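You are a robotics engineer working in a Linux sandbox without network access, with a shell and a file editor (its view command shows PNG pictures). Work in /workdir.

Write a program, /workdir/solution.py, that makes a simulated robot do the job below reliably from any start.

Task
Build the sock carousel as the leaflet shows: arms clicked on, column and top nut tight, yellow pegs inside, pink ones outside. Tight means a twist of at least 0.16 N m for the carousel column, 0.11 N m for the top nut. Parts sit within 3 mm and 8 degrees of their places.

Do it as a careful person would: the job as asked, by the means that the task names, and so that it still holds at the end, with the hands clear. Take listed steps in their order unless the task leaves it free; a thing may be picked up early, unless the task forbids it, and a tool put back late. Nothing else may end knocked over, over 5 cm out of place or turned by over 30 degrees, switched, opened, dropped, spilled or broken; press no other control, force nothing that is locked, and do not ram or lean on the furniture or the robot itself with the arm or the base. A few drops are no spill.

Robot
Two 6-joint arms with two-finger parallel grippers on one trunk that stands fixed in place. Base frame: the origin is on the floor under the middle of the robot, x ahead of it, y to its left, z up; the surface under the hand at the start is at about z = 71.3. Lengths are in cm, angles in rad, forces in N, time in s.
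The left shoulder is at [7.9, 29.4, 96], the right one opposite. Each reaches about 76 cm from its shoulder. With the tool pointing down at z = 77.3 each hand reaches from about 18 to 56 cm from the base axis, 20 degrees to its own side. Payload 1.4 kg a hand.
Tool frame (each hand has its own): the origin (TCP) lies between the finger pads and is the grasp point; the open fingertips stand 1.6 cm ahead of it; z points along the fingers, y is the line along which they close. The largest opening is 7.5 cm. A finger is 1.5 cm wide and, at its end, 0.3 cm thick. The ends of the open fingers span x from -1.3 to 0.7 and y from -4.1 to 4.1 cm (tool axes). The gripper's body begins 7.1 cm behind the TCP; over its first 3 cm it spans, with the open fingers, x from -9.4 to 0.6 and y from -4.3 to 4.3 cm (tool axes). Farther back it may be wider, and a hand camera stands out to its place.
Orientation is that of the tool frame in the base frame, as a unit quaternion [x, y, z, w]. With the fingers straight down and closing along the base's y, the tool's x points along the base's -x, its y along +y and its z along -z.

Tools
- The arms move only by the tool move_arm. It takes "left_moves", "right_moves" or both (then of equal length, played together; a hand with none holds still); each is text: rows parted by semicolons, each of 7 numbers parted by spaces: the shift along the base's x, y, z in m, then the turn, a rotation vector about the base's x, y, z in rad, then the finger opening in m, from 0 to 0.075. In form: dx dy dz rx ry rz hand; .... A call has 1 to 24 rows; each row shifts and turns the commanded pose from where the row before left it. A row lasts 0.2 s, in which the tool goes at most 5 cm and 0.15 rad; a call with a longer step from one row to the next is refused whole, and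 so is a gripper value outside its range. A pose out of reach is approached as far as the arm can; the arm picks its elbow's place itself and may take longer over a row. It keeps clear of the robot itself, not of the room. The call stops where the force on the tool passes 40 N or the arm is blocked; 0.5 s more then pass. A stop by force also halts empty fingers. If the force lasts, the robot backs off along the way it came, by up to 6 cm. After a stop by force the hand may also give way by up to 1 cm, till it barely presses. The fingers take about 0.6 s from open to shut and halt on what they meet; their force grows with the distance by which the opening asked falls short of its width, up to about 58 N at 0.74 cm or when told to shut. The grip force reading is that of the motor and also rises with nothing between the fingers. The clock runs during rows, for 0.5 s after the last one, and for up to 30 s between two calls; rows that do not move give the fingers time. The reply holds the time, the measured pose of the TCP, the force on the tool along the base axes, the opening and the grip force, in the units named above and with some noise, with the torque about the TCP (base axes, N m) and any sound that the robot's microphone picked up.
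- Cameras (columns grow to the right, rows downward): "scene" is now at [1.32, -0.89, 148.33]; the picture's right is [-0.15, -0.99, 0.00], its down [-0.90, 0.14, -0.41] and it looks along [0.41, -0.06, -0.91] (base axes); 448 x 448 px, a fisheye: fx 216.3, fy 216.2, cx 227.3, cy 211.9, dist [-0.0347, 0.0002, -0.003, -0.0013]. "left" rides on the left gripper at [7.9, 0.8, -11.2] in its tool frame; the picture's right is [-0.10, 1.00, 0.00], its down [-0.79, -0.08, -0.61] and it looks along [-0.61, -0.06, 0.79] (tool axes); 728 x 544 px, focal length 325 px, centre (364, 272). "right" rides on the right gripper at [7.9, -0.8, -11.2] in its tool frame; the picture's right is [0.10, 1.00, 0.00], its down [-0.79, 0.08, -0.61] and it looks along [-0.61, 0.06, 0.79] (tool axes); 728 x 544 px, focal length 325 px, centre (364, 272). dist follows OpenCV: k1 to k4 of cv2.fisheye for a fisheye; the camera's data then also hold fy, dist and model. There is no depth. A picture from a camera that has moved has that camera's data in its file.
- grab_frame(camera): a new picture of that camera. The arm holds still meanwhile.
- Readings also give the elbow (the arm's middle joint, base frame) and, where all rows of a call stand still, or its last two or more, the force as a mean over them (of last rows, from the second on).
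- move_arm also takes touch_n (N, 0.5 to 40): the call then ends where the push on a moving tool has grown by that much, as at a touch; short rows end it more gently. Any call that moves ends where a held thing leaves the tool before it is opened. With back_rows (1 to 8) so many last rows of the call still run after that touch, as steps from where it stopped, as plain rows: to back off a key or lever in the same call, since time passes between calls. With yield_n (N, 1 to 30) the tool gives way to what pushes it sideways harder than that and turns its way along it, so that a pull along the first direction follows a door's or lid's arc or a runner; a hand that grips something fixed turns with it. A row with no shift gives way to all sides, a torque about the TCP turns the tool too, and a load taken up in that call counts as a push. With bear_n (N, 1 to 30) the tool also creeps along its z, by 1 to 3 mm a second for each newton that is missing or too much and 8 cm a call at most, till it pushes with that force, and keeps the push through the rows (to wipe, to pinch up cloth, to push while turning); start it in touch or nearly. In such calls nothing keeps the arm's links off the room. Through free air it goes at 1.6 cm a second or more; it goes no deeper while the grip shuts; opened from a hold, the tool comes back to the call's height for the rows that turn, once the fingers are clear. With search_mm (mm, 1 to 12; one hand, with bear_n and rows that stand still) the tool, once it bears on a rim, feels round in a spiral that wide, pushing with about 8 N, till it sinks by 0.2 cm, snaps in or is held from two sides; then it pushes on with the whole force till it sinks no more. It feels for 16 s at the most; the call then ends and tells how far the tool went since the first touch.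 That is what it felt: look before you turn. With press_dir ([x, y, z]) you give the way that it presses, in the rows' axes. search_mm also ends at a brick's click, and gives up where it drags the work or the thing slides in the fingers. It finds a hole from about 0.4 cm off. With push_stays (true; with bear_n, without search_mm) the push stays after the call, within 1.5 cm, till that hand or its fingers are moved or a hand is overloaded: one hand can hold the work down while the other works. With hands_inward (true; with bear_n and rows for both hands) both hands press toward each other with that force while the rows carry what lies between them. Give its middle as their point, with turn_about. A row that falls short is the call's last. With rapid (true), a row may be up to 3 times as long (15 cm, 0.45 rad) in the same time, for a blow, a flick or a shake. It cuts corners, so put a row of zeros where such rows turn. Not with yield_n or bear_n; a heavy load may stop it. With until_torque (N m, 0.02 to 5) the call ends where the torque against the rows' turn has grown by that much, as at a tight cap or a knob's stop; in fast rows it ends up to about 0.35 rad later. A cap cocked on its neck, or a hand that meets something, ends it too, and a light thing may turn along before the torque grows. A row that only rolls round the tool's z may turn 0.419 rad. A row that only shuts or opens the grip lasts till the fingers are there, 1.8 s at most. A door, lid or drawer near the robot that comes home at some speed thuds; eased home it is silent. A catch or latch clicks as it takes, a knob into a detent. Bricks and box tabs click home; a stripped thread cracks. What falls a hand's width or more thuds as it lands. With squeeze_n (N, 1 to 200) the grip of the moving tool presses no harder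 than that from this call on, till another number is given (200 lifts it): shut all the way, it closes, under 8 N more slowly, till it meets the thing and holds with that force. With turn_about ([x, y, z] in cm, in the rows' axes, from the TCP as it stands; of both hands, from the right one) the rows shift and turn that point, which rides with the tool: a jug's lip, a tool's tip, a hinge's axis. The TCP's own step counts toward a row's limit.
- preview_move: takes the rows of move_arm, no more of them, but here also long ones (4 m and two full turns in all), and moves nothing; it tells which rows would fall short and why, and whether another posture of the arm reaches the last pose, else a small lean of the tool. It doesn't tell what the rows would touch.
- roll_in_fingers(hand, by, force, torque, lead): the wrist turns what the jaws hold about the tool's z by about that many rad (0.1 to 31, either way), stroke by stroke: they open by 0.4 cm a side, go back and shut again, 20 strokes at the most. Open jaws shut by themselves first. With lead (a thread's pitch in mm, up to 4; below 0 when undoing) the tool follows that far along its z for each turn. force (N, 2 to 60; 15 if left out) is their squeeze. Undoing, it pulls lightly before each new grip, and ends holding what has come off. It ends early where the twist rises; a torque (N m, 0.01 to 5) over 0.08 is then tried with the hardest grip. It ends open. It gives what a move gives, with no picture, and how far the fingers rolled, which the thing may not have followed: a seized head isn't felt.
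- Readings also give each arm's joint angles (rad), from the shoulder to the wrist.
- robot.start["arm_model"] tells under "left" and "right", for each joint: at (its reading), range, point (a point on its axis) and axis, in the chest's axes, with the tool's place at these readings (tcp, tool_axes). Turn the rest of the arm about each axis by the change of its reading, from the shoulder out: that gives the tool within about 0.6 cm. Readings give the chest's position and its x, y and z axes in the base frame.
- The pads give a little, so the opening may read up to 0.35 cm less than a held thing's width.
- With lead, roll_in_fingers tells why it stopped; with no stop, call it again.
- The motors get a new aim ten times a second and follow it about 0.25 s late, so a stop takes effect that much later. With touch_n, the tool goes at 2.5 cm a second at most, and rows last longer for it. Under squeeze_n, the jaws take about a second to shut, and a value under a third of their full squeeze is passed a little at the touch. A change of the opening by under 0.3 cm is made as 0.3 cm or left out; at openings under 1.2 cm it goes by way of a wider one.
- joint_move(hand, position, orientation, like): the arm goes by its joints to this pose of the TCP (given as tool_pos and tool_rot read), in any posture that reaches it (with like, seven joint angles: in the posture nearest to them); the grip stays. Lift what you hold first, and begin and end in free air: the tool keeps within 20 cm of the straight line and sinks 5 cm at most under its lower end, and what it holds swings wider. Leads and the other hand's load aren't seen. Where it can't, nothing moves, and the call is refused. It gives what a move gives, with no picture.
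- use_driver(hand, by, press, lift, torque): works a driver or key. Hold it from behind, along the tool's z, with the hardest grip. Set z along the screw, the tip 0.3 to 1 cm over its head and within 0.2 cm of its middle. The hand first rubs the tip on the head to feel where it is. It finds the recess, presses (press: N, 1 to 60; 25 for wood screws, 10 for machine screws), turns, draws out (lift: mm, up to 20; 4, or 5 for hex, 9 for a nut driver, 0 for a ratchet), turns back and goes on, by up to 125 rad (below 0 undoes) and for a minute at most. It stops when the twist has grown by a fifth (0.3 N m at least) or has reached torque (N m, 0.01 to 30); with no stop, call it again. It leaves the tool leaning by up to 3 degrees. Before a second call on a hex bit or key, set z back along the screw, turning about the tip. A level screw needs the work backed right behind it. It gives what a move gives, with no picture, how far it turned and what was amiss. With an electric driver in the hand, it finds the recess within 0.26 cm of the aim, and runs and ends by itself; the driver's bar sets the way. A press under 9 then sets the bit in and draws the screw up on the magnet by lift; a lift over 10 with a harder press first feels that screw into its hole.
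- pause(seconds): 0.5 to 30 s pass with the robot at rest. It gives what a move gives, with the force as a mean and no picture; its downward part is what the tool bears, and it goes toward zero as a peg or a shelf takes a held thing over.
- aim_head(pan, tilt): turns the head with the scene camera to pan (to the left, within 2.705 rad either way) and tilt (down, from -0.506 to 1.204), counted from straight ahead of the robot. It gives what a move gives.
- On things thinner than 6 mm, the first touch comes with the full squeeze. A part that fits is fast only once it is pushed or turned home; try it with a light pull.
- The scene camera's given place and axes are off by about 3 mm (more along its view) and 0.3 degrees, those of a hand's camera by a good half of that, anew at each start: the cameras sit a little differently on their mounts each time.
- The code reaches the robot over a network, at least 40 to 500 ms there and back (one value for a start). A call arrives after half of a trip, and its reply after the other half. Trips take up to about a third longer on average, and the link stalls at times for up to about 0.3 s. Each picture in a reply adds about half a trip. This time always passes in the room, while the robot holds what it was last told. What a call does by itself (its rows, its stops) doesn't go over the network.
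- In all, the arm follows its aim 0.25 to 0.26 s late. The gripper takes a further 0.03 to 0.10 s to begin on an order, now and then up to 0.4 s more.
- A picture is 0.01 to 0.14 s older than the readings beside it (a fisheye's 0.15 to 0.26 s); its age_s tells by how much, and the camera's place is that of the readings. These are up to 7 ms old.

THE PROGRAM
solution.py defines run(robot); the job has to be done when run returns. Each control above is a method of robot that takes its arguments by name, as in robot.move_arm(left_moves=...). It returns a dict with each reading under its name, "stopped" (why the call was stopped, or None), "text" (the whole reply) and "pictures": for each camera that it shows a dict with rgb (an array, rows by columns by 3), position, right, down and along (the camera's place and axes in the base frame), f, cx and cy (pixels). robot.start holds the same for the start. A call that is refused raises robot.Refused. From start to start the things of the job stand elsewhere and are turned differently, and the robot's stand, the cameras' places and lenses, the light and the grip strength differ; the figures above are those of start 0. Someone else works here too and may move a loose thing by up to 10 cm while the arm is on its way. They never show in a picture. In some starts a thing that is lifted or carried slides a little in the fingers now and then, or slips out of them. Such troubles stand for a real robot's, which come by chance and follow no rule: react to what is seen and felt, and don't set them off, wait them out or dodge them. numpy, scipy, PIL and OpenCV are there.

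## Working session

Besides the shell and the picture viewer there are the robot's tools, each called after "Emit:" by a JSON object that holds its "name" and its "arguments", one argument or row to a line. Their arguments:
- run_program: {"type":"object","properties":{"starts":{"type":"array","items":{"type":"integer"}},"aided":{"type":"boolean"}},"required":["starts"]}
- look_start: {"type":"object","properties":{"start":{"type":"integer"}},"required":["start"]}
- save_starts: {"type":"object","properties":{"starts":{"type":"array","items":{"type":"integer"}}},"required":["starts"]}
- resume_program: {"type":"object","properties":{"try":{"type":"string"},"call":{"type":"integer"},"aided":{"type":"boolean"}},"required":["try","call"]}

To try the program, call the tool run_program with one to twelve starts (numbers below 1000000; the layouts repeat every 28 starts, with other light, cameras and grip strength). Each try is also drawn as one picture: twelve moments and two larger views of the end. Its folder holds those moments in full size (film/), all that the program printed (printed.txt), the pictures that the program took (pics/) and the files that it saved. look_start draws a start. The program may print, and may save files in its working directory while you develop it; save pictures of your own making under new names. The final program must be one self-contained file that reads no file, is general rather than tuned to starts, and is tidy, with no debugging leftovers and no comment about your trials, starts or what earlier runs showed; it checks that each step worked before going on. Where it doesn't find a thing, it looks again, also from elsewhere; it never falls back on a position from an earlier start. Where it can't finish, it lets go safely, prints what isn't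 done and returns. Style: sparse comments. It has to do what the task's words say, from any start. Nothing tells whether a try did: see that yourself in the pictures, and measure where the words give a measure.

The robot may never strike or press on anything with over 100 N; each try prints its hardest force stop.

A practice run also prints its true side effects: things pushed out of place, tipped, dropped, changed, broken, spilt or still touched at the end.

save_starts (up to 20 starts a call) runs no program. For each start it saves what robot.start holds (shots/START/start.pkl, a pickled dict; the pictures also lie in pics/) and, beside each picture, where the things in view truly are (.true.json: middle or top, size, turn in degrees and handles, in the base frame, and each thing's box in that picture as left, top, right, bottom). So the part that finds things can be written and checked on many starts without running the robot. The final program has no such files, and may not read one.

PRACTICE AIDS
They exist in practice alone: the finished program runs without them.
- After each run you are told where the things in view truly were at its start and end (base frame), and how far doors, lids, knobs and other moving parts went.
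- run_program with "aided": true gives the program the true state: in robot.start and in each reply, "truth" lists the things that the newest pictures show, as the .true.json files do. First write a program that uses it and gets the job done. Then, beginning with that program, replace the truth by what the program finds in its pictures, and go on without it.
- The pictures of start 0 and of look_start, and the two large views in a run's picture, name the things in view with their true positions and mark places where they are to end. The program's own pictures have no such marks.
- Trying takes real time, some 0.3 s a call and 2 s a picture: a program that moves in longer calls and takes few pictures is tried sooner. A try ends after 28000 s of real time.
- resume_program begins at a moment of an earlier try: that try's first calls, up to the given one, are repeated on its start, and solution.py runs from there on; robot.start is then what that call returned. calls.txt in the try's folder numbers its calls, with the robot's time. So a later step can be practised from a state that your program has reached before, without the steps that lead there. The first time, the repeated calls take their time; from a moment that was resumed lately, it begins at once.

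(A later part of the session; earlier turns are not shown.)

```bash
cd /workdir && ls dev dev/src && wc -l dev/src/*.py && cat dev/src/f_hand.py
```

```text
dev:
a.png
an1.py
armdb.py
b.png
ba0.py
ba1.pkl
ba1.py
base.py
brief.py
build.py
calfit.py
coarse.pkl
col1.pkl
col2.pkl
colstat.py
devrun.py
ed.py
explore1.py
explore2.py
explore3.py
explore4.py
explore5.py
explore6.py
film.py
fit0.py
go
jl.py
kin.py
lay.py
lay0.png
lay1.png
lib.py
looks47_1.pkl
looks47_2.pkl
looks47_3.pkl
looks47_3_699.pkl
looks47_3_739.pkl
looks47_3_894.pkl
looks47_5.pkl
models0.py
near.py
notes.py
ortho.py
ov.py
ov0.py
ovs.py
p
pegdb.py
play.pkl
plot.py
pnp.py
pnp6.pkl
pnp7.1.pkl
pnp7.10.pkl
pnp7.17.pkl
py
rect.py
replay.py
sheet.py
sim.py
simall
src
src047
survey.py
survey0.png
survey1.png
survey2.png
t_a.py
t_map.py
t_play.py
t_play2.py
t_room.py
t_yaw.py
truth.pkl
truthdb.py
txt.py
x1.py
x10.py
x2.py
x3.py
x4.py
x5.py
x6.py
x7.py
x8.py
x9.py
xlib.py
zoom.py

dev/src:
a_geom.py
b_shapes.py
c_vision.py
d_arm.py
e_space.py
f_hand.py
g_job.py
h_build.py
   105 dev/src/a_geom.py
   173 dev/src/b_shapes.py
   432 dev/src/c_vision.py
   317 dev/src/d_arm.py
   184 dev/src/e_space.py
   209 dev/src/f_hand.py
   319 dev/src/g_job.py
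   736 dev/src/h_build.py
  2475 total
# ---------------------------------------------------------------- moving a hand

FRICTION = np.array([0.0075, 0.019, 0.011, 0.0095, 0.0125, 0.0125])
STIFFNESS = np.array([70, 70, 60, 10, 10, 10])
PLAY = np.array([0.003, 0.003, 0.002, 0.002, 0.003, 0.003])
SCATTER = np.array([0.0018, 0.004, 0.0035, 0.003, 0.002, 0.0015])
JOINT_SETS = np.array(list(np.ndindex((2,) * 6)))[1:]


def jacobian(joints):
    """How each joint moves the tool, in cm and rad."""
    frames = chain(joints)
    axes = np.stack([frame[..., :3, :3] @ axis for frame, axis in zip(frames, AXES)], -2)
    arms = np.stack([frames[-1][..., :3, 3] - frame[..., :3, 3] for frame in frames[:-1]], -2)
    return np.swapaxes(np.concatenate([np.cross(axes, arms), axes], -1), -1, -2)


def bend(joints, force):
    """The lead with which the soft joints make the tool press with this force."""
    return np.asarray(force) / 100 @ jacobian(joints)[..., :3, :] / STIFFNESS


@dataclass
class Load:
    """A part in the fingers; seat is its pose in the tool frame, taken is that pose as of the pick or the last slip."""
    kind: Kind
    seat: np.ndarray
    taken: np.ndarray
    width: float
    move: Move

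    @property
    def points(self):
        return carry(self.seat, cloud(self.kind.shape, 0.8))


class Hand(Linkage):
    """One arm in motion. Its joints stop short of their aim, so the aim runs ahead by a lead for each direction."""

    def __init__(self, robot, name):
        super().__init__(name, robot.start)
        self.robot, self.told, self.anchored, self.heard = robot, WIDE, False, ''
        self.reading, self.gears = np.zeros(6), np.zeros(6)
        self.load, self.last_held = None, np.full(3, -100.0)
        self.note(robot.start)
        self.aim = self.reading
        self.leads = np.array([-FRICTION, FRICTION])

    def note(self, reply):
        self.reply = reply
        self.heard += str(reply.get('heard') or '')
        self.read(self.from_reading(reply[self.name + '_joint angles']), read_pose(reply, self.name))
        self.width = reply[self.name + '_gripper_width']
        self.force = np.array(reply.get(self.name + '_mean force', reply[self.name + '_wrist_force']))
        self.torque = np.array(reply[self.name + '_torque'])
        if self.load:
            self.last_held = self.here[:3, 3]

    def read(self, joints, tool):
        """Joins the rounded readings of the joints and of the tool, and follows the play in the gears."""
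        scale = np.array([1 / 0.006] * 3 + [1 / 0.0006] * 3)
        rows = np.vstack([jacobian(joints) * scale[:, None], np.eye(6) / 0.0006])
        joints = joints + np.linalg.lstsq(rows, np.r_[gap(tool, self.read_tool(joints)) * scale, np.zeros(6)], None)[0]
        self.gears, self.reading = (self.gears + (joints - self.reading) / PLAY).clip(-1, 1), joints

    @property
    def joints(self):
        return self.reading + self.errors[24:] * self.gears

    @property
    def here(self):
        return self.tool(self.joints)

    def look(self):
        shot = self.robot.grab_frame(camera=self.name)['pictures'][self.name]
        self.read(self.reading, camera_pose(shot) @ inverse(self.mount))
        return self.develop(shot)

    def develop(self, shot):
        camera = self.here @ self.lens()
        grey = shot['rgb'][470:530, 280:460].reshape(-1, 3).mean(0)
        picture = Picture(shot['rgb'], camera, shot['f'], (shot['cx'] - 0.5, shot['cy'] - 0.5), grey)
        picture.view = View(self, self.reading, self.gears, camera)
        picture.cover_hand(self.here, self.width)
        return picture

    def send(self, aims, opening=None, **options):
        """Plays the aims as rows; tells whether all of them ran."""
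        self.told = self.told if opening is None else min(opening, WIDE)
        stops = np.vstack([self.aim, aims])
        tools = self.read_tool(stops)
        steps = gap(tools[1:], tools[:-1])
        counts = np.maximum(length(steps[:, :3]) / 4.5, length(steps[:, 3:]) / 0.14)
        counts = (counts / (3 if options.get('rapid') else 1)).astype(int) + 1
        aims = np.vstack([np.linspace(a, b, count + 1)[1:] for a, b, count in zip(stops, stops[1:], counts)])
        for first in range(0, len(aims), 24):
            batch = np.vstack([self.aim, aims[first:first + 24]])
            tools = self.read_tool(batch)
            rows = gap(tools[1:], tools[:-1]) * [0.01, 0.01, 0.01, 1, 1, 1]
            text = '; '.join(' '.join('%.6f' % value for value in (*row, self.told / 100)) for row in rows)
            self.aim = batch[-1]
            self.note(self.robot.move_arm(**{self.name + '_moves': text}, **options))
            if self.reply['stopped']:
                self.aim, self.anchored = self.reading, False
                return False
        return True

    def lead_along(self, path, slack=0.0015):
        aims, aim, at = [], self.joints + (self.aim - self.joints).clip(*self.leads), self.joints
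        for stop in path:
            moves = np.abs(stop - at) > slack
            aim = np.where(moves, stop + np.where(stop > at, self.leads[1], self.leads[0]), aim)
            at = np.where(moves, stop, at)
            aims.append(aim)
        return np.array(aims)

    def follow(self, path, push=0.0, opening=None, way=-Z, **options):
        """Takes the tool along a path of joints, pressing along way with push; the fingers move first."""
        aims = np.clip(self.lead_along(path) + bend(path, push * way), self.low, self.high)
        if opening is not None and abs(min(opening, WIDE) - self.told) > 0.05:
            aims = np.vstack([self.aim, aims])
        return self.send(aims, opening, **options)

    def paced(self, start, end, pace):
        tools = self.read_tool(np.linspace(start, end, 9))
        steps = gap(tools[1:], tools[:-1])
        count = 8 * max(length(steps[:, :3]).max() / pace, length(steps[:, 3:]).max() / (0.03 * pace + 0.005))
        return np.linspace(start, end, int(count) + 2)[1:]

    def swing(self, *stops, pace=4.0, **options):
        stops = [self.joints, *stops]
        return self.follow(np.vstack([self.paced(a, b, pace) for a, b in zip(stops, stops[1:])]), **options)

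    def line(self, target, pace):
        """Joints that take the tool straight toward target, as far as the arm reaches."""
        start = self.tool(self.joints)
        step = gap(target, start)
        count = int(max(length(step[:3]) / pace, length(step[3:]) / 0.12)) + 1
        path = self.joints_for(nudge(start, np.outer(np.arange(count + 1) / count, step)))
        path = path[np.cumprod(self.leeway(path) > -0.02) > 0]
        return path[1:] if len(path) > 1 else self.joints[None]

    def slide(self, target, pace=1.5, **options):
        return self.follow(self.line(target, pace), **options)

    def stay(self, rows, opening=None, **options):
        return self.send(np.tile(self.aim, (rows, 1)), opening, **options)

    def step_to(self, goal, least=0.0015):
        """A short step in free air, from which the leads are learnt. No aim stays where its joint is about to slip."""
        start = self.joints
        way, moved = (goal > start).astype(int), np.flatnonzero(np.abs(goal - start) > least)
        aims = self.lead_along(np.vstack([self.paced(start, goal, 0.8), goal, goal]), least)
        rest = goal + (aims[-1] - goal).clip(*(self.leads + np.outer([0.4, -0.4], FRICTION)))
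        if not self.send(np.vstack([aims, rest]).clip(self.low, self.high)):
            raise Trouble('the %s hand has met something' % self.name)
        self.leads[way[moved], moved] += 0.6 * (goal - self.joints)[moved]
        self.leads = self.leads.clip(np.outer([-2, 0], FRICTION) - 0.008, np.outer([0, 2], FRICTION) + 0.008)

    def settle(self, target, within=0.1, tries=4):
        goal = self.line(target, 2.0)[-1]
        for _ in range(tries):
            miss = gap(self.tool(goal), self.here)
            if length(miss[:3]) + 4 * length(miss[3:]) > within + 0.02:
                self.step_to(goal)

    def slopes(self, tip):
        """How each joint moves a frame that rides on the tool."""
        return lever(self.here[:3, :3] @ tip[:3, 3]) @ both(self.base(self.errors)[:3, :3]) @ jacobian(self.joints)

    def miss(self, tip, rim, hover, weights):
        """How far tip is from hovering over rim so that the shoulder alone lowers it in, weighted along rim's axes."""
        way = self.slopes(tip)[:3, 1] / self.slopes(tip)[2, 1]
        weight = weights @ both(rim[:3, :3]).T
        weight[:, 2] -= weight[:, :2] @ way[:2] * bool(hover)
        return weight @ gap(shifted(rim, hover * way), self.here @ tip), weight @ self.slopes(tip)

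    def trim(self, *aim, tries=4):
        """Takes out the miss with those joints that do it most exactly."""
        for _ in range(tries):
            miss, slopes = self.miss(*aim)
            if length(miss) < 0.8:
                break
            steps = np.linalg.pinv(slopes * JOINT_SETS[:, None]) @ miss
            left = ((steps @ slopes.T - miss) ** 2).sum(1) + JOINT_SETS @ (length(slopes.T) * SCATTER) ** 2
            self.step_to(self.joints + steps[left.argmin()], 1e-4)

    def dip(self, tip, depth):
        """Lowers tip by the shoulder alone."""
        self.follow(self.joints - np.outer([0.5, 1, 1], depth / self.slopes(tip)[2, 1] * np.eye(6)[1]))

    def points(self, opening=0.0):
        return hand_points(max(self.width, opening), self.load and self.load.points)

    def holds(self):
        return bool(self.load) and -0.5 < self.width - self.load.width < 0.35

    def check_load(self):
        if not self.holds():
            raise Trouble('the %s is not held properly' % self.load.kind.name)

    def anchor(self):
        """Makes the aim known again after the robot has moved it by itself."""
        tool = self.read_tool(self.reading)
        self.aim, self.anchored = self.reading, True
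        self.note(self.robot.joint_move(hand=self.name, position=list(tool[:3, 3]), like=list(self.to_reading(self.aim)),
                                        orientation=list(Rotation.from_matrix(tool[:3, :3]).as_quat())))
```

```bash
cd /workdir && cat dev/src/a_geom.py dev/src/b_shapes.py && cat dev/go dev/build.py
```

```text
"""Builds the sock carousel: column, hub, four arms, top nut, yellow pegs inside, pink pegs outside.

Lengths are in cm and angles in rad. A pose is a 4 x 4 matrix in the base frame.
"""
import copy
from dataclasses import dataclass, field, replace
from itertools import product

import cv2
import numpy as np
from scipy.spatial.transform import Rotation

PI = np.pi
X, Y, Z = np.eye(3)
TABLE = 74.0


# ---------------------------------------------------------------- geometry

def spin(vector):
    vector = np.asarray(vector, float)
    return Rotation.from_rotvec(vector.reshape(-1, 3)).as_matrix().reshape(vector.shape[:-1] + (3, 3))


def angles(matrix):
    return Rotation.from_matrix(matrix.reshape(-1, 3, 3)).as_rotvec().reshape(matrix.shape[:-1])


def pose(at=(0, 0, 0), turn=(0, 0, 0)):
    out = np.zeros(np.broadcast_shapes(np.shape(at), np.shape(turn))[:-1] + (4, 4))
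    out[..., :3, :3], out[..., :3, 3], out[..., 3, 3] = spin(turn), at, 1
    return out


def about(axis, angle):
    return pose(turn=np.multiply.outer(angle, axis))


def inverse(frame):
    return np.linalg.inv(frame)


def carry(frame, points):
    return points @ np.swapaxes(frame[..., :3, :3], -1, -2) + frame[..., None, :3, 3]


def point(frame, local):
    return frame[..., :3, :3] @ np.asarray(local, float) + frame[..., :3, 3]


def nudge(frame, step):
    """Shifts a pose and turns it about its own origin, both along the base axes."""
    step = np.asarray(step, float)
    out = pose(frame[..., :3, 3] + step[..., :3], step[..., 3:])
    out[..., :3, :3] = out[..., :3, :3] @ frame[..., :3, :3]
    return out


def shifted(frame, shift):
    return pose(shift) @ frame


def gap(frame, origin):
    """The step that nudges origin into frame."""
    turn = frame[..., :3, :3] @ np.swapaxes(origin[..., :3, :3], -1, -2)
    return np.concatenate([frame[..., :3, 3] - origin[..., :3, 3], angles(turn)], -1)


def length(vector):
    return np.linalg.norm(vector, axis=-1)


def unit(vector):
    return vector / (length(vector)[..., None] + 1e-12)


def skew(vector):
    return np.swapaxes(np.cross(vector[..., None, :], np.eye(3)), -1, -2)


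def lever(arm):
    """Takes a step about one point to the same step about the point that lies arm away."""
    out = np.tile(np.eye(6), arm.shape[:-1] + (1, 1))
    out[..., :3, 3:] = -skew(arm)
    return out


def both(rotation):
    out = np.zeros(rotation.shape[:-2] + (6, 6))
    out[..., :3, :3] = out[..., 3:, 3:] = rotation
    return out


def heading(vector):
    return np.arctan2(vector[..., 1], vector[..., 0])


def wrap(angle, period=2 * PI):
    return (angle + period / 2) % period - period / 2


def outward(angle):
    return np.stack([np.cos(angle), np.sin(angle), np.zeros_like(angle)], -1)


# ---------------------------------------------------------------- the parts

def ring(radius, z, sides=32):
    return radius * outward(np.arange(sides) * 2 * PI / sides) + z * Z


def oblong(half_x, half_y, z, x=0.0, y=0.0):
    return np.array([[x + a * half_x, y + b * half_y, z] for a, b in ((1, -1), (1, 1), (-1, 1), (-1, -1))])


class Shape:
    """Convex solids, each lofted through level outlines, with the edges that a picture can show."""

    def __init__(self):
        self.solids, self.planes, self.holes, self.edge_list = [], [], [], []

    def solid(self, *levels, creases=(), outline=True):
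        levels = np.array(levels)
        following = np.roll(levels, -1, 1)
        sides = unit(np.cross(following[:-1] - levels[:-1], levels[1:] - levels[:-1]))
        top = np.tile(Z, (1, levels.shape[1], 1))
        faces = np.concatenate([-top, sides, top])
        for i, k in np.ndindex(levels.shape[:2]):
            if outline or i in creases:
                self.edge_list.append((levels[i, k], following[i, k], faces[i, k], faces[i + 1, k], i in creases))
            if outline and i + 1 < len(levels):
                self.edge_list.append((levels[i, k], levels[i + 1, k], sides[i, k - 1], sides[i, k], False))
        self.solids.append(levels.reshape(-1, 3))
        self.planes.append((np.vstack([sides.reshape(-1, 3), -Z, Z]),
                            np.r_[(sides * levels[:-1]).sum(2).ravel(), -levels[0, 0, 2], levels[-1, 0, 2]]))
        return self.finish()

    def hole(self, rim, facing=Z):
        self.holes.append((rim, facing))
        self.edge_list += [(a, b, facing, facing, True) for a, b in zip(rim, np.roll(rim, -1, 0))]
        return self.finish()

    def add(self, other, frame):
        turn, at = frame[:3, :3], frame[:3, 3]
        self.solids += [carry(frame, solid) for solid in other.solids]
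        self.planes += [(normals @ turn.T, offsets + normals @ turn.T @ at) for normals, offsets in other.planes]
        self.edge_list += [(turn @ a + at, turn @ b + at, turn @ face_a, turn @ face_b, crease)
                           for a, b, face_a, face_b, crease in other.edge_list]
        return self.finish()

    def finish(self):
        self.start, self.end, self.face_a, self.face_b, self.crease = map(np.array, zip(*self.edge_list))
        self.corners = np.vstack(self.solids)
        self.middle = (self.corners.min(0) + self.corners.max(0)) / 2
        self.radius = length(self.corners - self.middle).max()
        return self

    def hides(self, points, eye, margin=-0.01):
        hidden = np.zeros(len(points), bool)
        for normals, offsets in self.planes:
            slope = (eye - points) @ normals.T + 1e-12
            reach = (offsets + margin - points @ normals.T) / slope
            hidden |= np.where(slope < 0, reach, 0).max(1) < np.where(slope > 0, reach, 1).min(1)
        return hidden

    def edges(self, eye, step):
        """Points on the edges seen from eye, with the edges' directions."""
        sight = eye - (self.start + self.end) / 2
        a, b = (sight * self.face_a).sum(1) > 0, (sight * self.face_b).sum(1) > 0
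        shown = np.flatnonzero((a != b) | (self.crease & a & b))
        span = self.end[shown] - self.start[shown]
        count = np.maximum(1, np.round(length(span) / step - 1)).astype(int)
        index = np.repeat(np.arange(len(shown)), count)
        share = (np.arange(len(index)) - (np.cumsum(count) - count)[index] + 1) / (count[index] + 1)
        points = self.start[shown][index] + span[index] * share[:, None]
        free = ~self.hides(points, eye)
        return points[free], unit(span)[index][free], np.minimum(1, length(span) / count / step)[index][free]

    def on_table(self, frame):
        return shifted(frame, (TABLE - carry(frame, self.corners)[:, 2].min()) * Z)


FOOT_TOP, STUD_TOP = 2.2, 3.6
COLLAR_TOP, SPINDLE_TOP, COLUMN_TOP = 8.5, 10.75, 11.9
HUB_TOP, PIN_TOP, PIN_RADIUS = 1.13, 2.1, 1.95
ARM_TOP, ARM_END, PIN_HOLE = 1.0, 4.9, -4.03
PEG_HOLES = {'yellow': -0.03, 'pink': 3.67}
PEG_NECK, PEG_TOP = 4.0, 5.3
NUT_TOP = 2.0


def foot_shape():
    return (Shape().solid(ring(6.6, 0, 64), ring(6.6, 1.18, 64), ring(6.4, 1.38, 64), ring(2, FOOT_TOP, 64))
            .solid(ring(0.38, FOOT_TOP, 12), ring(0.38, STUD_TOP - 0.1, 12), ring(0.28, STUD_TOP, 12)))


def column_shape():
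    return (Shape().solid(ring(1.69, 0), ring(1.69, 0.4), ring(1.32, 0.93))
            .solid(ring(1.32, 0.93), ring(1.32, 7.8))
            .solid(ring(1.32, 7.8), ring(1.61, 8.05), ring(1.61, COLLAR_TOP))
            .solid(ring(0.5, COLLAR_TOP, 16), ring(0.5, SPINDLE_TOP - 0.2, 16), ring(0.33, SPINDLE_TOP, 16))
            .solid(ring(0.28, SPINDLE_TOP, 12), ring(0.28, COLUMN_TOP, 12)))


def pins_shape(shape, shown):
    for x, y, _ in ring(PIN_RADIUS, 0, 4):
        shape.solid(oblong(0.38, 0.38, HUB_TOP, x, y), oblong(0.38, 0.38, PIN_TOP - 0.1, x, y),
                    oblong(0.28, 0.28, PIN_TOP, x, y), creases=[0, 1] * shown, outline=shown)
    return shape


def disc_shape():
    return (Shape().solid(ring(2.9, 0, 48), ring(2.9, HUB_TOP, 48), creases=[1])
            .hole(ring(0.5, HUB_TOP, 16)).hole(ring(0.5, 0, 16), -Z))


def arm_shape():
    shape = Shape().solid(oblong(ARM_END, 0.9, 0), oblong(ARM_END, 0.9, ARM_TOP), creases=[1], outline=False)
    shape.hole(oblong(0.42, 0.42, ARM_TOP, PIN_HOLE))
    for x in PEG_HOLES.values():
        shape.hole(oblong(0.64, 0.44, ARM_TOP, x))
    return shape


def nut_shape():
    return (Shape().solid(ring(2.6, 0, 48), ring(2.6, 0.28, 48), creases=[1])
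            .solid(ring(1.37, 0.28), ring(1.43, NUT_TOP - 0.22), ring(1.24, NUT_TOP), creases=[0]))


def rounded_box(half, radius, z):
    """The level outlines of a box with rounded edges whose middle is at height z."""
    polar, around = np.radians(np.mgrid[15:180:30, 15:360:30])
    ball = np.sin(polar)[..., None] * outward(around) - np.cos(polar)[..., None] * Z
    return radius * ball + np.sign(ball) * np.subtract(half, radius) + z * Z


def peg_shape():
    return (Shape().solid(oblong(0.26, 0.37, 0), oblong(0.59, 0.38, 0.66), oblong(0.59, 0.38, PEG_NECK + 0.02))
            .solid(*rounded_box((1.0, 0.7, 0.65), 0.21, (PEG_NECK + PEG_TOP) / 2)))


@dataclass(eq=False)
class Kind:
    """rests: the ways it lies on a table, each with the yaws to try and a handicap; fold: its symmetry about z."""
    name: str
    colour: str
    count: int
    shape: Shape
    fold: int
    rests: list

    def like(self, frame, model):
        """The same pose, turned by the part's symmetry to lie nearest to model."""
        local = frame[:3, :3].T @ model[:3, :3]
        angle = np.arctan2(local[1, 0] - local[0, 1], local[0, 0] + local[1, 1])
        return frame @ about(Z, angle - wrap(angle, 2 * PI / self.fold) if self.fold else angle)


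def yaws(count, span):
    return np.arange(count) * span / count


UPRIGHT, FLIPPED = np.eye(4), about(X, PI)
PEG_RESTS = [(UPRIGHT, yaws(12, PI), 0), (about(X, PI / 2 - 0.07), yaws(24, 2 * PI), 0.04),
             (about(Y, PI / 2 - 0.115), yaws(24, 2 * PI), 0.06)]
FOOT = Kind('foot', 'teal', 1, foot_shape(), 0, [(UPRIGHT, [0], 0)])
COLUMN = Kind('column', 'white', 1, column_shape(), 0,
              [(about(Y, PI / 2 + 0.01), yaws(36, 2 * PI), 0), (UPRIGHT, [0], 0)])
HUB = Kind('hub', 'teal', 1, pins_shape(disc_shape(), False), 0, [(UPRIGHT, [0], 0)])
DISC, PINS = disc_shape(), pins_shape(Shape(), True)
ARM = Kind('arm', 'white', 4, arm_shape(), 1, [(UPRIGHT, yaws(48, 2 * PI), 0)])
NUT = Kind('nut', 'teal', 1, nut_shape(), 0, [(UPRIGHT, [0], 0)])
PEGS = {colour: Kind(colour + ' peg', colour, 4, peg_shape(), 2, PEG_RESTS) for colour in PEG_HOLES}
BLOCK = Kind('peg block', 'wood', 1, Shape().solid(oblong(4.5, 9, 0), oblong(4.5, 9, 2.4), creases=[1]), 2,
             [(UPRIGHT, yaws(30, PI), 0)])
KINDS = [FOOT, COLUMN, HUB, ARM, NUT, *PEGS.values(), BLOCK]


#!/bin/bash
# dev/go [RUN CALL [code]] : build solution.py that resumes from a saved state (or runs from the start)
cd /workdir
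if [ -n "$1" ]; then d=$(ls -d runs/$(printf %03d ${1%%.*})_start$( [[ $1 == *.* ]] && echo ${1##*.} || echo '*')); echo $d; boot="robot,W=boot(robot,'/workdir/$d/state_$2.pkl')"; else boot="robot=Logged(robot); W=WORK[0]=Builder(robot)"; fi
cat > /tmp/main.py <<EOT
def run(robot):
    $boot
    try:
        ${3:-W.build()}
    except Exception: traceback.print_exc(file=sys.stdout)
    robot.save()
EOT
python3 dev/build.py dev/devrun.py dev/xlib.py /tmp/x.py /tmp/main.py && python3 -c "import solution" && python3 -m pyflakes solution.py 2>/dev/null | head
import glob,sys,types
def source(extra=()):
    return ''.join(open(f).read() for f in sorted(glob.glob('/workdir/dev/src/[a-z]_*.py'))+list(extra))
def module():
    open('/workdir/dev/lib.py','w').write(source())
if __name__=='__main__':
    module(); open('/workdir/solution.py','w').write(source(sys.argv[1:]).rstrip()+'\n')
```

```bash
cd /workdir && sed -n 1,400p dev/src/h_build.py
```

```text
# ---------------------------------------------------------------- the carousel

HUB_SEAT, NUT_SEAT = FOOT_TOP + COLLAR_TOP, FOOT_TOP + SPINDLE_TOP
ARM_SLOTS = about(Z, yaws(4, 2 * PI)) @ pose([PIN_RADIUS - PIN_HOLE, 0, HUB_TOP])
SAG = 0.065


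@dataclass
class Fitting:
    """slots: where the parts of a kind belong, on the foot or on the hub. lip: the part's point that leads in.
    entry: its way from the first touch to the seat. weights: how much each miss counts then. rest: where it is let go."""
    slots: np.ndarray
    lip: tuple
    entry: float
    weights: np.ndarray
    rest: float = 0.0

    @property
    def hover(self):
        return self.entry - self.rest + 1.8


def tolerating(*slack, on_pin=False):
    """A pin that is pushed sideways turns with the hub, so such a miss also counts as a turn."""
    weights = np.diag(1 / np.array(slack))
    weights[5, 1] = -on_pin * weights[5, 5] / PIN_RADIUS
    return weights


ROUND = tolerating(0.08, 0.08, 0.3, 0.04, 0.04, 1)
SQUARE = tolerating(0.07, 0.3, 0.15, 0.05, 0.05, 0.025, on_pin=True)
FITTINGS = {COLUMN: Fitting(pose([FOOT_TOP * Z]), (0, 0, 0), STUD_TOP - FOOT_TOP, ROUND, 0.4),
            HUB: Fitting(pose([HUB_SEAT * Z]), (0, 0, 0), COLUMN_TOP - COLLAR_TOP, ROUND),
            ARM: Fitting(ARM_SLOTS, (PIN_HOLE, 0, 0), PIN_TOP - HUB_TOP,
                         tolerating(0.055, 0.07, 0.3, 0.04, 0.04, 0.045, on_pin=True)),
            NUT: Fitting(pose([NUT_SEAT * Z]), (0, 0, 0), COLUMN_TOP - SPINDLE_TOP, ROUND, 0.6),
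            **{kind: Fitting(ARM_SLOTS @ pose([PEG_HOLES[colour], 0, ARM_TOP - PEG_NECK]), (0, 0, 0), PEG_NECK,
                             tolerating(0.15, 0.04, 0.3, 0.05, 0.06, 0.06)) for colour, kind in PEGS.items()}}
ON_HUB = (ARM, *PEGS.values())


def find_arm(picture, guess, hole):
    """Fits an arm of the carousel that may lie a good way from guess."""
    def best(frames, count):
        return sorted(frames, key=lambda frame: -agreement(picture, ARM.shape, frame, 3))[:count]
    trials = best([guess @ pose([hole, 0.16 * across, 0], 0.04 * turn * Z) @ pose(-hole * X)
                   for across, turn in product(range(-5, 6), range(-3, 4))], 3)
    trials = [best(trial @ pose(np.outer(np.linspace(-1, 1, 13), X)), 1)[0] for trial in trials]
    prior = stiffness([0.15] * 3 + [0.025] * 3)
    return max((fit([picture], ARM.shape, trial, prior, reaches=(4, 3, 2, 2)) for trial in trials + [guess]),
               key=lambda result: result.met)


class Carousel:
    """What has been built. filled lists kinds with their slots' numbers. The hub spins and rocks on its spindle, and
    each arm keeps the skew with which it has clicked on."""

    def __init__(self, place):
        self.frame, self.filled, self.unchecked = pose([*place[:2], TABLE]), [], []
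        self.spun, self.skews, self.lost = np.eye(4), np.zeros(4), False
        self.update()

    def update(self):
        self.stem, self.rotor = Shape().add(FOOT.shape, UPRIGHT), Shape().add(DISC, UPRIGHT).add(PINS, UPRIGHT)
        for kind, index in self.filled:
            if kind in (COLUMN, ARM, NUT):
                (self.rotor if kind is ARM else self.stem).add(kind.shape, self.seat(kind, index))

    def add(self, kind, index):
        self.filled.append((kind, index))
        self.unchecked.append((kind, index))
        self.update()

    def remove(self, kind, index):
        self.filled.remove((kind, index))
        self.skews[index] *= kind is not ARM
        self.update()

    def count(self, kind):
        return (kind is FOOT) + sum(other is kind for other, _ in self.filled)

    @property
    def hub(self):
        return self.frame @ pose(HUB_SEAT * Z) @ self.spun

    def seat(self, kind, index):
        pin = ARM_SLOTS[index] @ pose(PIN_HOLE * X)
        return pin @ about(Z, self.skews[index] * (kind in ON_HUB)) @ inverse(pin) @ FITTINGS[kind].slots[index]

    def slot(self, kind, index):
        return (self.hub if kind in ON_HUB else self.frame) @ self.seat(kind, index)

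    def pegs(self):
        return [(kind.shape, self.slot(kind, index)) for kind, index in self.filled if kind in PEGS.values()]

    def bodies(self):
        return [(self.stem, self.frame)] + [(self.rotor, self.hub)] * self.count(HUB) + self.pegs()

    def rockings(self):
        """The hub as it was, level, and sagging to its heavy side."""
        level = about(Z, heading(self.spun[:3, 0]))
        heavy = sum((ARM_SLOTS[index, :3, 0] for kind, index in self.filled if kind is ARM), np.zeros(3))
        sagging = level @ pose(1.6 * SAG * Z, SAG * np.cross(Z, unit(heavy)))
        return [self.spun, level] + [sagging] * bool(length(heavy) > 0.5) if self.count(ARM) else [level]

    def fit_stem(self, picture, frame):
        prior = stiffness([0.4, 0.4, 0.12, 0.006, 0.006, 0.01])
        others = [(shape, frame @ inverse(self.frame) @ place) for shape, place in self.bodies()[1:]]
        return fit([picture.covered(others, 0.15)], self.stem, frame, prior, reaches=(8, 6, 4, 3, 2, 2))

    def locate(self, picture, turn=0.0):
        """Finds the foot, and the hub, which may have spun by turn; gives the foot's pose as this picture has it."""
        stem = self.fit_stem(picture, self.frame)
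        if stem.met < 0.5 and stem.count > 40:
            stem = max(stem, self.fit_stem(picture, snap(picture, FOOT, self.frame, 3)), key=lambda result: result.met)
            if stem.met < 0.35:
                self.lost = True
                raise Trouble('the carousel is not where it was')
        elif stem.met < 0.5:
            stem.frame = self.frame
        LAST[:] = stem, None
        self.frame = pose([*stem.frame[:2, 3], TABLE])
        if not self.count(HUB):
            return stem.frame
        seat, scene = stem.frame @ pose(HUB_SEAT * Z), picture.covered([(self.stem, stem.frame)], -0.02)
        turns = np.arange(-int(turn / 0.025), int(turn / 0.025) + 1) * 0.025
        trials = [(agreement(scene, self.rotor, seat @ about(Z, angle) @ rocking, 3) - 0.05 * min(abs(angle), 0.5),
                   seat @ about(Z, angle) @ rocking) for rocking in self.rockings()[:3 if turn else 1] for angle in turns]
        scene = scene.covered([(shape, seat @ self.spun @ inverse(self.hub) @ frame) for shape, frame in self.pegs()]
                              * (turn < 0.3), 0.1)
        prior = stiffness([0.1, 0.1, 0.1, *[0.03 if self.count(ARM) else 0.003] * 2, 0.04 if turn else 0.012])
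        rotor = max((fit([scene], self.rotor, frame, prior, nudge(frame, np.r_[seat[:3, 3] - frame[:3, 3], 0, 0, 0]),
                         (4, 3, 2, 2)) for _, frame in sorted(trials, key=lambda trial: -trial[0])[:4]),
                    key=lambda result: result.met)
        self.spun = inverse(seat) @ rotor.frame
        LAST[1] = rotor
        return stem.frame

    def seen_slot(self, picture, foot, kind, index):
        """A slot's pose in a picture that has the foot there. A peg's is taken from its own arm."""
        drift = foot @ inverse(self.frame)
        if kind not in PEGS.values():
            return drift @ self.slot(kind, index)
        scene = picture.covered([(self.stem, foot)] + [(shape, drift @ frame) for shape, frame in self.pegs()], 0.1)
        arm = find_arm(scene, drift @ self.slot(ARM, index), PEG_HOLES[kind.colour])
        trace('   arm', arm.met, arm.count, gap(arm.frame, drift @ self.slot(ARM, index)))
        LAST[2:] = [arm]
        if arm.met < 0.4:
            raise Trouble('the arm for the %s is not to be made out' % kind.name)
        return arm.frame @ inverse(self.seat(ARM, index)) @ self.seat(kind, index)

    def sight(self, picture, kind, index, turn=0.0):
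        return self.seen_slot(picture, self.locate(picture, turn), kind, index)

    def inspect(self, picture, foot, kind, index):
        """How far above its seat a fitted part stands: inf if it is missing, nan if this picture cannot tell."""
        try:
            seat, lip = self.seen_slot(picture, foot, kind, index), FITTINGS[kind].lip
        except Trouble:
            return np.nan
        others = [(entry[0].shape, foot @ inverse(self.frame) @ self.slot(*entry)) for entry in self.filled if entry != (kind, index)]
        scene = picture.covered([(FOOT.shape, foot)] + others, -0.02).tinted(kind.colour)
        trials = shifted(seat, np.outer(np.arange(0, FITTINGS[kind].entry, 0.15), Z))
        start = max(trials, key=lambda frame: agreement(scene, kind.shape, frame, 3))
        result = fit([scene], kind.shape, start, stiffness([0.06, 0.06, 0.2, 0.02, 0.02, 0.02]), reaches=(4, 3, 2, 2))
        points = carry(result.frame, 0.8 * cloud(kind.shape, 0.4) + 0.2 * kind.shape.middle)
        shown = scene.shows(points)
        colour = picture.masks[kind.colour][picture.index(points[shown])].sum() / (shown.sum() + 1)
        height = point(result.frame - seat, lip)[2]
        trace('inspect', kind.name, index, height, 'met', result.met, result.count, 'colour', colour, shown.mean())
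        if shown.mean() < 0.2 or result.count < 20:
            return np.nan
        return height if result.met > 0.4 and colour > 0.3 else np.inf if colour < 0.3 else np.nan


LAST = []


# ---------------------------------------------------------------- building

def regard_load(hand, picture):
    """Finds how the part sits in the fingers; it can slide and swivel between the pads."""
    load, pads = hand.load, hand.here @ pose(0.7 * Z)
    shape, scene, last = load.kind.shape, picture.tinted(load.kind.colour), hand.here @ load.seat

    def fit_from(start, centre):
        arm = lever(pads[:3, 3] - centre[:3, 3])
        prior = arm.T @ stiffness([0.2, 0.06, 0.15, 0.02, 0.06, 0.02], pads[:3, :3]) @ arm
        return fit([scene], shape, start, prior, centre, (7, 5, 4, 3, 2, 2))
    result = fit_from(last, hand.here @ load.taken)
    if result.met < 0.7:
        slips = [pads @ pose([0.3 * x, 0, 0.3 * z], 0.1 * turn * Y) @ inverse(pads) @ last
                 for x, z, turn in product(range(-3, 4), repeat=3)]
        slips.sort(key=lambda frame: -agreement(scene, shape, frame, 4))
        other = max((fit_from(slip, slip) for slip in slips[:5]), key=lambda option: option.met)
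        if other.met > result.met + 0.1:
            result, load.taken = other, inverse(hand.here) @ other.frame
    load.seat = inverse(hand.here) @ result.frame
    trace('   held', result.met, result.count, load.seat[:3, 3])
    return result.met


# offsets along and across the line of sight, in tolerances
PECKS = [(0, 0), (0, 0), (0, 0), (0, 1.2), (0, -1.2), (1.7, 0), (-1.7, 0), (1.7, 1.2), (-1.7, -1.2), (1.7, -1.2), (-1.7, 1.2),
         (0, 2.4), (0, -2.4)]
SWEEP = 1.8


@dataclass
class Thread:
    """knob: the height at which the part is turned; twist: the reading at which it is tight, joint friction included."""
    knob: float
    strokes: int
    twist: float


THREADS = {COLUMN: Thread(7.5, 7, 0.42), NUT: Thread(2.2, 12, 0.36)}


def cheapest(moves):
    return min((move.cost for move in moves), default=np.inf)


class Builder(Workplace):
    def confirm(self, picture, part, guess, planned, slack):
        """The motion that takes the part from planned to where this picture has it, near guess."""
        kind, corners = part.kind, carry(part.frame, part.kind.shape.corners)
        others = [(other.kind.shape, guess @ inverse(kind.like(part.frame, guess)) @ other.frame)
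                  for other in self.map.parts if other is not part and length(other.middle - part.middle) < 15
                  and other.kind.shape.hides(carry(inverse(other.frame), corners), point(inverse(other.frame), picture.eye)).any()]
        scene = picture.covered(others, 0.05)
        sighting = judge(scene, kind, guess, 0, 0.2)
        if sighting.fit.met < 0.65:
            sighting = max(sighting, judge(scene, kind, snap(scene, kind, guess, 1.5), 0, 0.2), key=lambda one: one.fit.met)
        inside = coverage(scene, kind, sighting.fit.frame)[1]
        frame = shifted(sighting.frame, point(sighting.fit.frame - sighting.frame, kind.shape.middle))
        trace('confirm', kind.name, sighting.fit.met, sighting.fit.count, inside, gap(frame, planned), gap(frame, sighting.frame)[:3])
        if part not in self.map.parts or sighting.fit.met < 0.45 or sighting.fit.met + inside < 1.05:
            part.merit *= 0.8
        elif self.map.agrees(replace(part, frame=frame), planned, slack):
            return kind.like(frame, planned) @ inverse(planned)
        else:
            self.map.put(kind, shifted(sighting.frame, (part.rest - sighting.frame)[2, 3] * Z), 0.6, part)
        raise Trouble('the %s is not where it was' % kind.name)

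    def approach(self, move, way, opening):
        """Comes to within way of a grip and looks at the part again; gives the motion that mends the plan."""
        hand, part, planned = move.hand, move.part, move.part.frame
        self.travel(hand, hand.joints_for(shifted(move.source @ move.grip.frames[0], way)), opening)
        picture = self.scan(hand)
        picture.camera, guess = hand.here @ hand.lens(), part.frame
        for seen, relative, _ in picture.view.notes:
            if seen is part:
                guess = shifted(guess, point(picture.camera @ relative - guess, part.kind.shape.middle))
        return self.confirm(picture, part, guess, planned, 1.3)

    def pick(self, move):
        hand, part, grip, width = move.hand, move.part, move.grip.frames[0], move.grip.widths[0]
        planned, tool = part.frame, move.source @ grip
        motion = self.approach(move, -6 * tool[:3, 2], width + 1.9)
        hand.settle(motion @ tool @ pose(-2.4 * Z), 0.3, 3)
        tool = self.confirm(hand.look(), part, motion @ planned, motion @ planned, 0.5) @ motion @ tool
        if not hand.slide(tool, 0.8):
            raise Trouble('something is in the way of the %s' % part.kind.name)
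        hand.settle(tool, 0.3, 3)
        trace('pick miss', gap(tool, hand.here))
        hand.stay(1, 0, squeeze_n=200)
        self.map.parts.remove(part)
        step = gap(inverse(hand.here) @ tool, UPRIGHT) * [1, 0, 1, 0, 1, 0]
        seat = pose(step[:3], step[3:]) @ inverse(grip)
        hand.load = Load(part.kind, seat, seat, width, move)
        hand.check_load()
        hand.slide(shifted(hand.here, 4 * Z))
        hand.check_load()

    def drag(self, move):
        hand, part = move.hand, move.part
        tool = self.approach(move, 4 * Z, 0.0) @ move.source @ move.grip.frames[0]
        hand.settle(shifted(tool, 1.3 * Z), 0.25, 3)
        hand.slide(tool, 0.4, push=2)
        start = hand.here
        trace('drag from', gap(start, tool), hand.force, near(hand.robot, part.kind.name, part.middle, 8))
        hand.slide(shifted(tool, move.way / move.share), 0.6, push=2.5)
        self.map.put(part.kind, shifted(part.frame, move.share * (hand.here - start)[:3, 3] * (X + Y)), 0.55, part)
        trace('drag to', gap(hand.here, tool), hand.force, move.way)
        hand.slide(shifted(hand.here, 4 * Z), 0.8)
        self.scan(hand)
        trace('dragged', near(hand.robot, part.kind.name, part.middle, 8))

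    def let_go(self, hand, way):
        hand.stay(2, hand.load.width + 1.2)
        hand.load = None
        hand.slide(shifted(hand.here, 1.5 * unit(way)), 0.8)
        hand.slide(shifted(hand.here, way - 1.5 * unit(way)))

    def set_down(self, hand, target):
        kind, lean = hand.load.kind, hand.load.move.grip.leans[0]
        self.travel(hand, hand.joints_for(shifted(target, 3 * Z) @ inverse(hand.load.seat)))
        hand.check_load()
        regard_load(hand, hand.look())
        tool = target @ inverse(hand.load.seat)
        hand.settle(shifted(tool, 0.7 * Z), 0.15, 3)
        hand.slide(shifted(tool, -0.15 * Z), 0.4)
        frame = shifted(target, ((hand.here @ hand.load.seat)[:3, 3] - target[:3, 3]) * (X + Y))
        self.map.put(kind, frame, 0.7)
        self.let_go(hand, -6 * hand.here[:3, 2] if abs(lean) > 1 else 5 * Z)
        self.scan(hand)

    def aim_load(self, hand, index, turn, free=True):
        """Looks at the carousel, and at the load while that hangs free; gives the pose of the load's slot."""
        hand.check_load()
        picture, kind = hand.look(), hand.load.kind
        if free and regard_load(hand, picture) < 0.5:
            raise Trouble('the %s is not held as it should be' % kind.name)
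        held = hand.here @ hand.load.seat
        picture.cover(kind.shape, held, 0.1)
        slot = kind.like(self.carousel.sight(picture, kind, index, turn), held)
        debug(hand, picture, held, slot)
        return slot

    def line_up(self, hand, index, offset):
        """Brings the load's lip to just above the rim of its slot, offset from where that is seen; gives this rim."""
        fitting = FITTINGS[hand.load.kind]
        for look in range(4):
            rim = shifted(self.aim_load(hand, index, 0.2 * (look == 0)), fitting.entry * Z + offset) @ pose(fitting.lip)
            tip = hand.load.seat @ pose(fitting.lip)
            aim = tip, rim, 0.45, fitting.weights
            miss = length(hand.miss(*aim)[0])
            trace('   miss', hand.miss(*aim)[0])
            if look and miss < 0.8 + 0.25 * look:
                break
            if miss > 4:
                hand.settle(shifted(rim, 0.55 * Z) @ inverse(tip), 0.3, 2)
            hand.trim(*aim)
        return rim

    def enter(self, hand, index):
        """Dips the load past the rim of its slot. Where it lands on the rim, that shows how far off the seen distance is."""
        load, fitting = hand.load, FITTINGS[hand.load.kind]
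        error, steps = np.zeros(3), np.zeros((2, 3))
        for peck in PECKS:
            rim, tip = self.line_up(hand, index, error + peck @ steps), load.seat @ pose(fitting.lip)
            hand.dip(tip, (hand.here @ tip - rim)[2, 3] + 0.85)
            trace('dip', (rim - hand.here @ tip)[2, 3], hand.force, near(hand.robot, load.kind.name.split()[-1], rim[:3, 3], 5))
            slot = self.aim_load(hand, index, 0.1, False)
            sunk = (slot @ pose(fitting.lip) - hand.here @ tip)[2, 3] + fitting.entry
            trace('sunk', sunk, error)
            if min(sunk + error[2], (rim - hand.here @ tip)[2, 3]) > 0.3:
                return shifted(slot, error)
            sight = unit((rim - hand.here @ hand.lens())[:3, 3])
            error = -sight * np.clip(sunk, -0.4, 0.4) * sight[2] / (sight[2] ** 2 + 0.05)
            steps = unit(np.array([sight * (X + Y), np.cross(Z, sight)]))
            steps /= length(steps @ rim[:3, :2] @ fitting.weights[:2, :2])[:, None]
            hand.slide(shifted(hand.here, 0.8 * Z), 0.5)
        raise Trouble('the %s does not go in' % load.kind.name)

    def square(self, hand, index, slot):
        """Turns an arm on its pin until it points straight out, since it stays as it clicks on."""
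        lip = pose(FITTINGS[ARM].lip)
        tip = hand.load.seat @ lip
        for _ in range(4):
            aim = tip, nudge(hand.here @ tip, gap(slot @ lip, hand.here @ tip) * [0, 0, 0, 1, 1, 1]), 0, SQUARE
            trace('square', hand.miss(*aim)[0], hand.force)
            if abs(hand.miss(*aim)[0][5]) < 1:
                break
            hand.trim(*aim, tries=2)
            slot = self.aim_load(hand, index, 0.1, False)
        return slot

    @staticmethod
    def click(hand, tool):
        """Presses harder and harder until the snap is heard."""
        joints = np.tile(hand.joints_for(tool), (2, 1))
        for push in (6, 12, 17, 22, 27, 32):
            if 'snap' in hand.heard or not hand.follow(joints, push):
                break
            trace('push', push, hand.force, hand.heard)
        hand.follow(joints)
        return 'snap' in hand.heard

    def press(self, hand, tool):
        """Pushes a peg down through its tight hole, little harder than it needs and slanting toward the foot."""
        way, push, last = 0.02 * (self.carousel.frame - tool)[:3, 3] * (X + Y) - Z, 6, False
        for _ in range(16):
            before = (hand.here - tool)[2, 3]
            hand.slide(shifted(tool, max(before - 1, -1) * Z), 0.5, push=push, way=way)
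            after = (hand.here - tool)[2, 3]
            trace('press', push, after, hand.force, near(hand.robot, 'peg', tool[:3, 3], 2), tr(hand.robot, 'column'))
            if before - after < 0.25:
                if last or push > 16:
                    break
                push, last = push + 3, after < 0.3
        hand.follow(np.tile(hand.joints, (2, 1)), 1)
        return after

    def mount(self, move):
        hand, kind, index = move.hand, move.part.kind, move.index
        fitting, carousel = FITTINGS[kind], self.carousel
```

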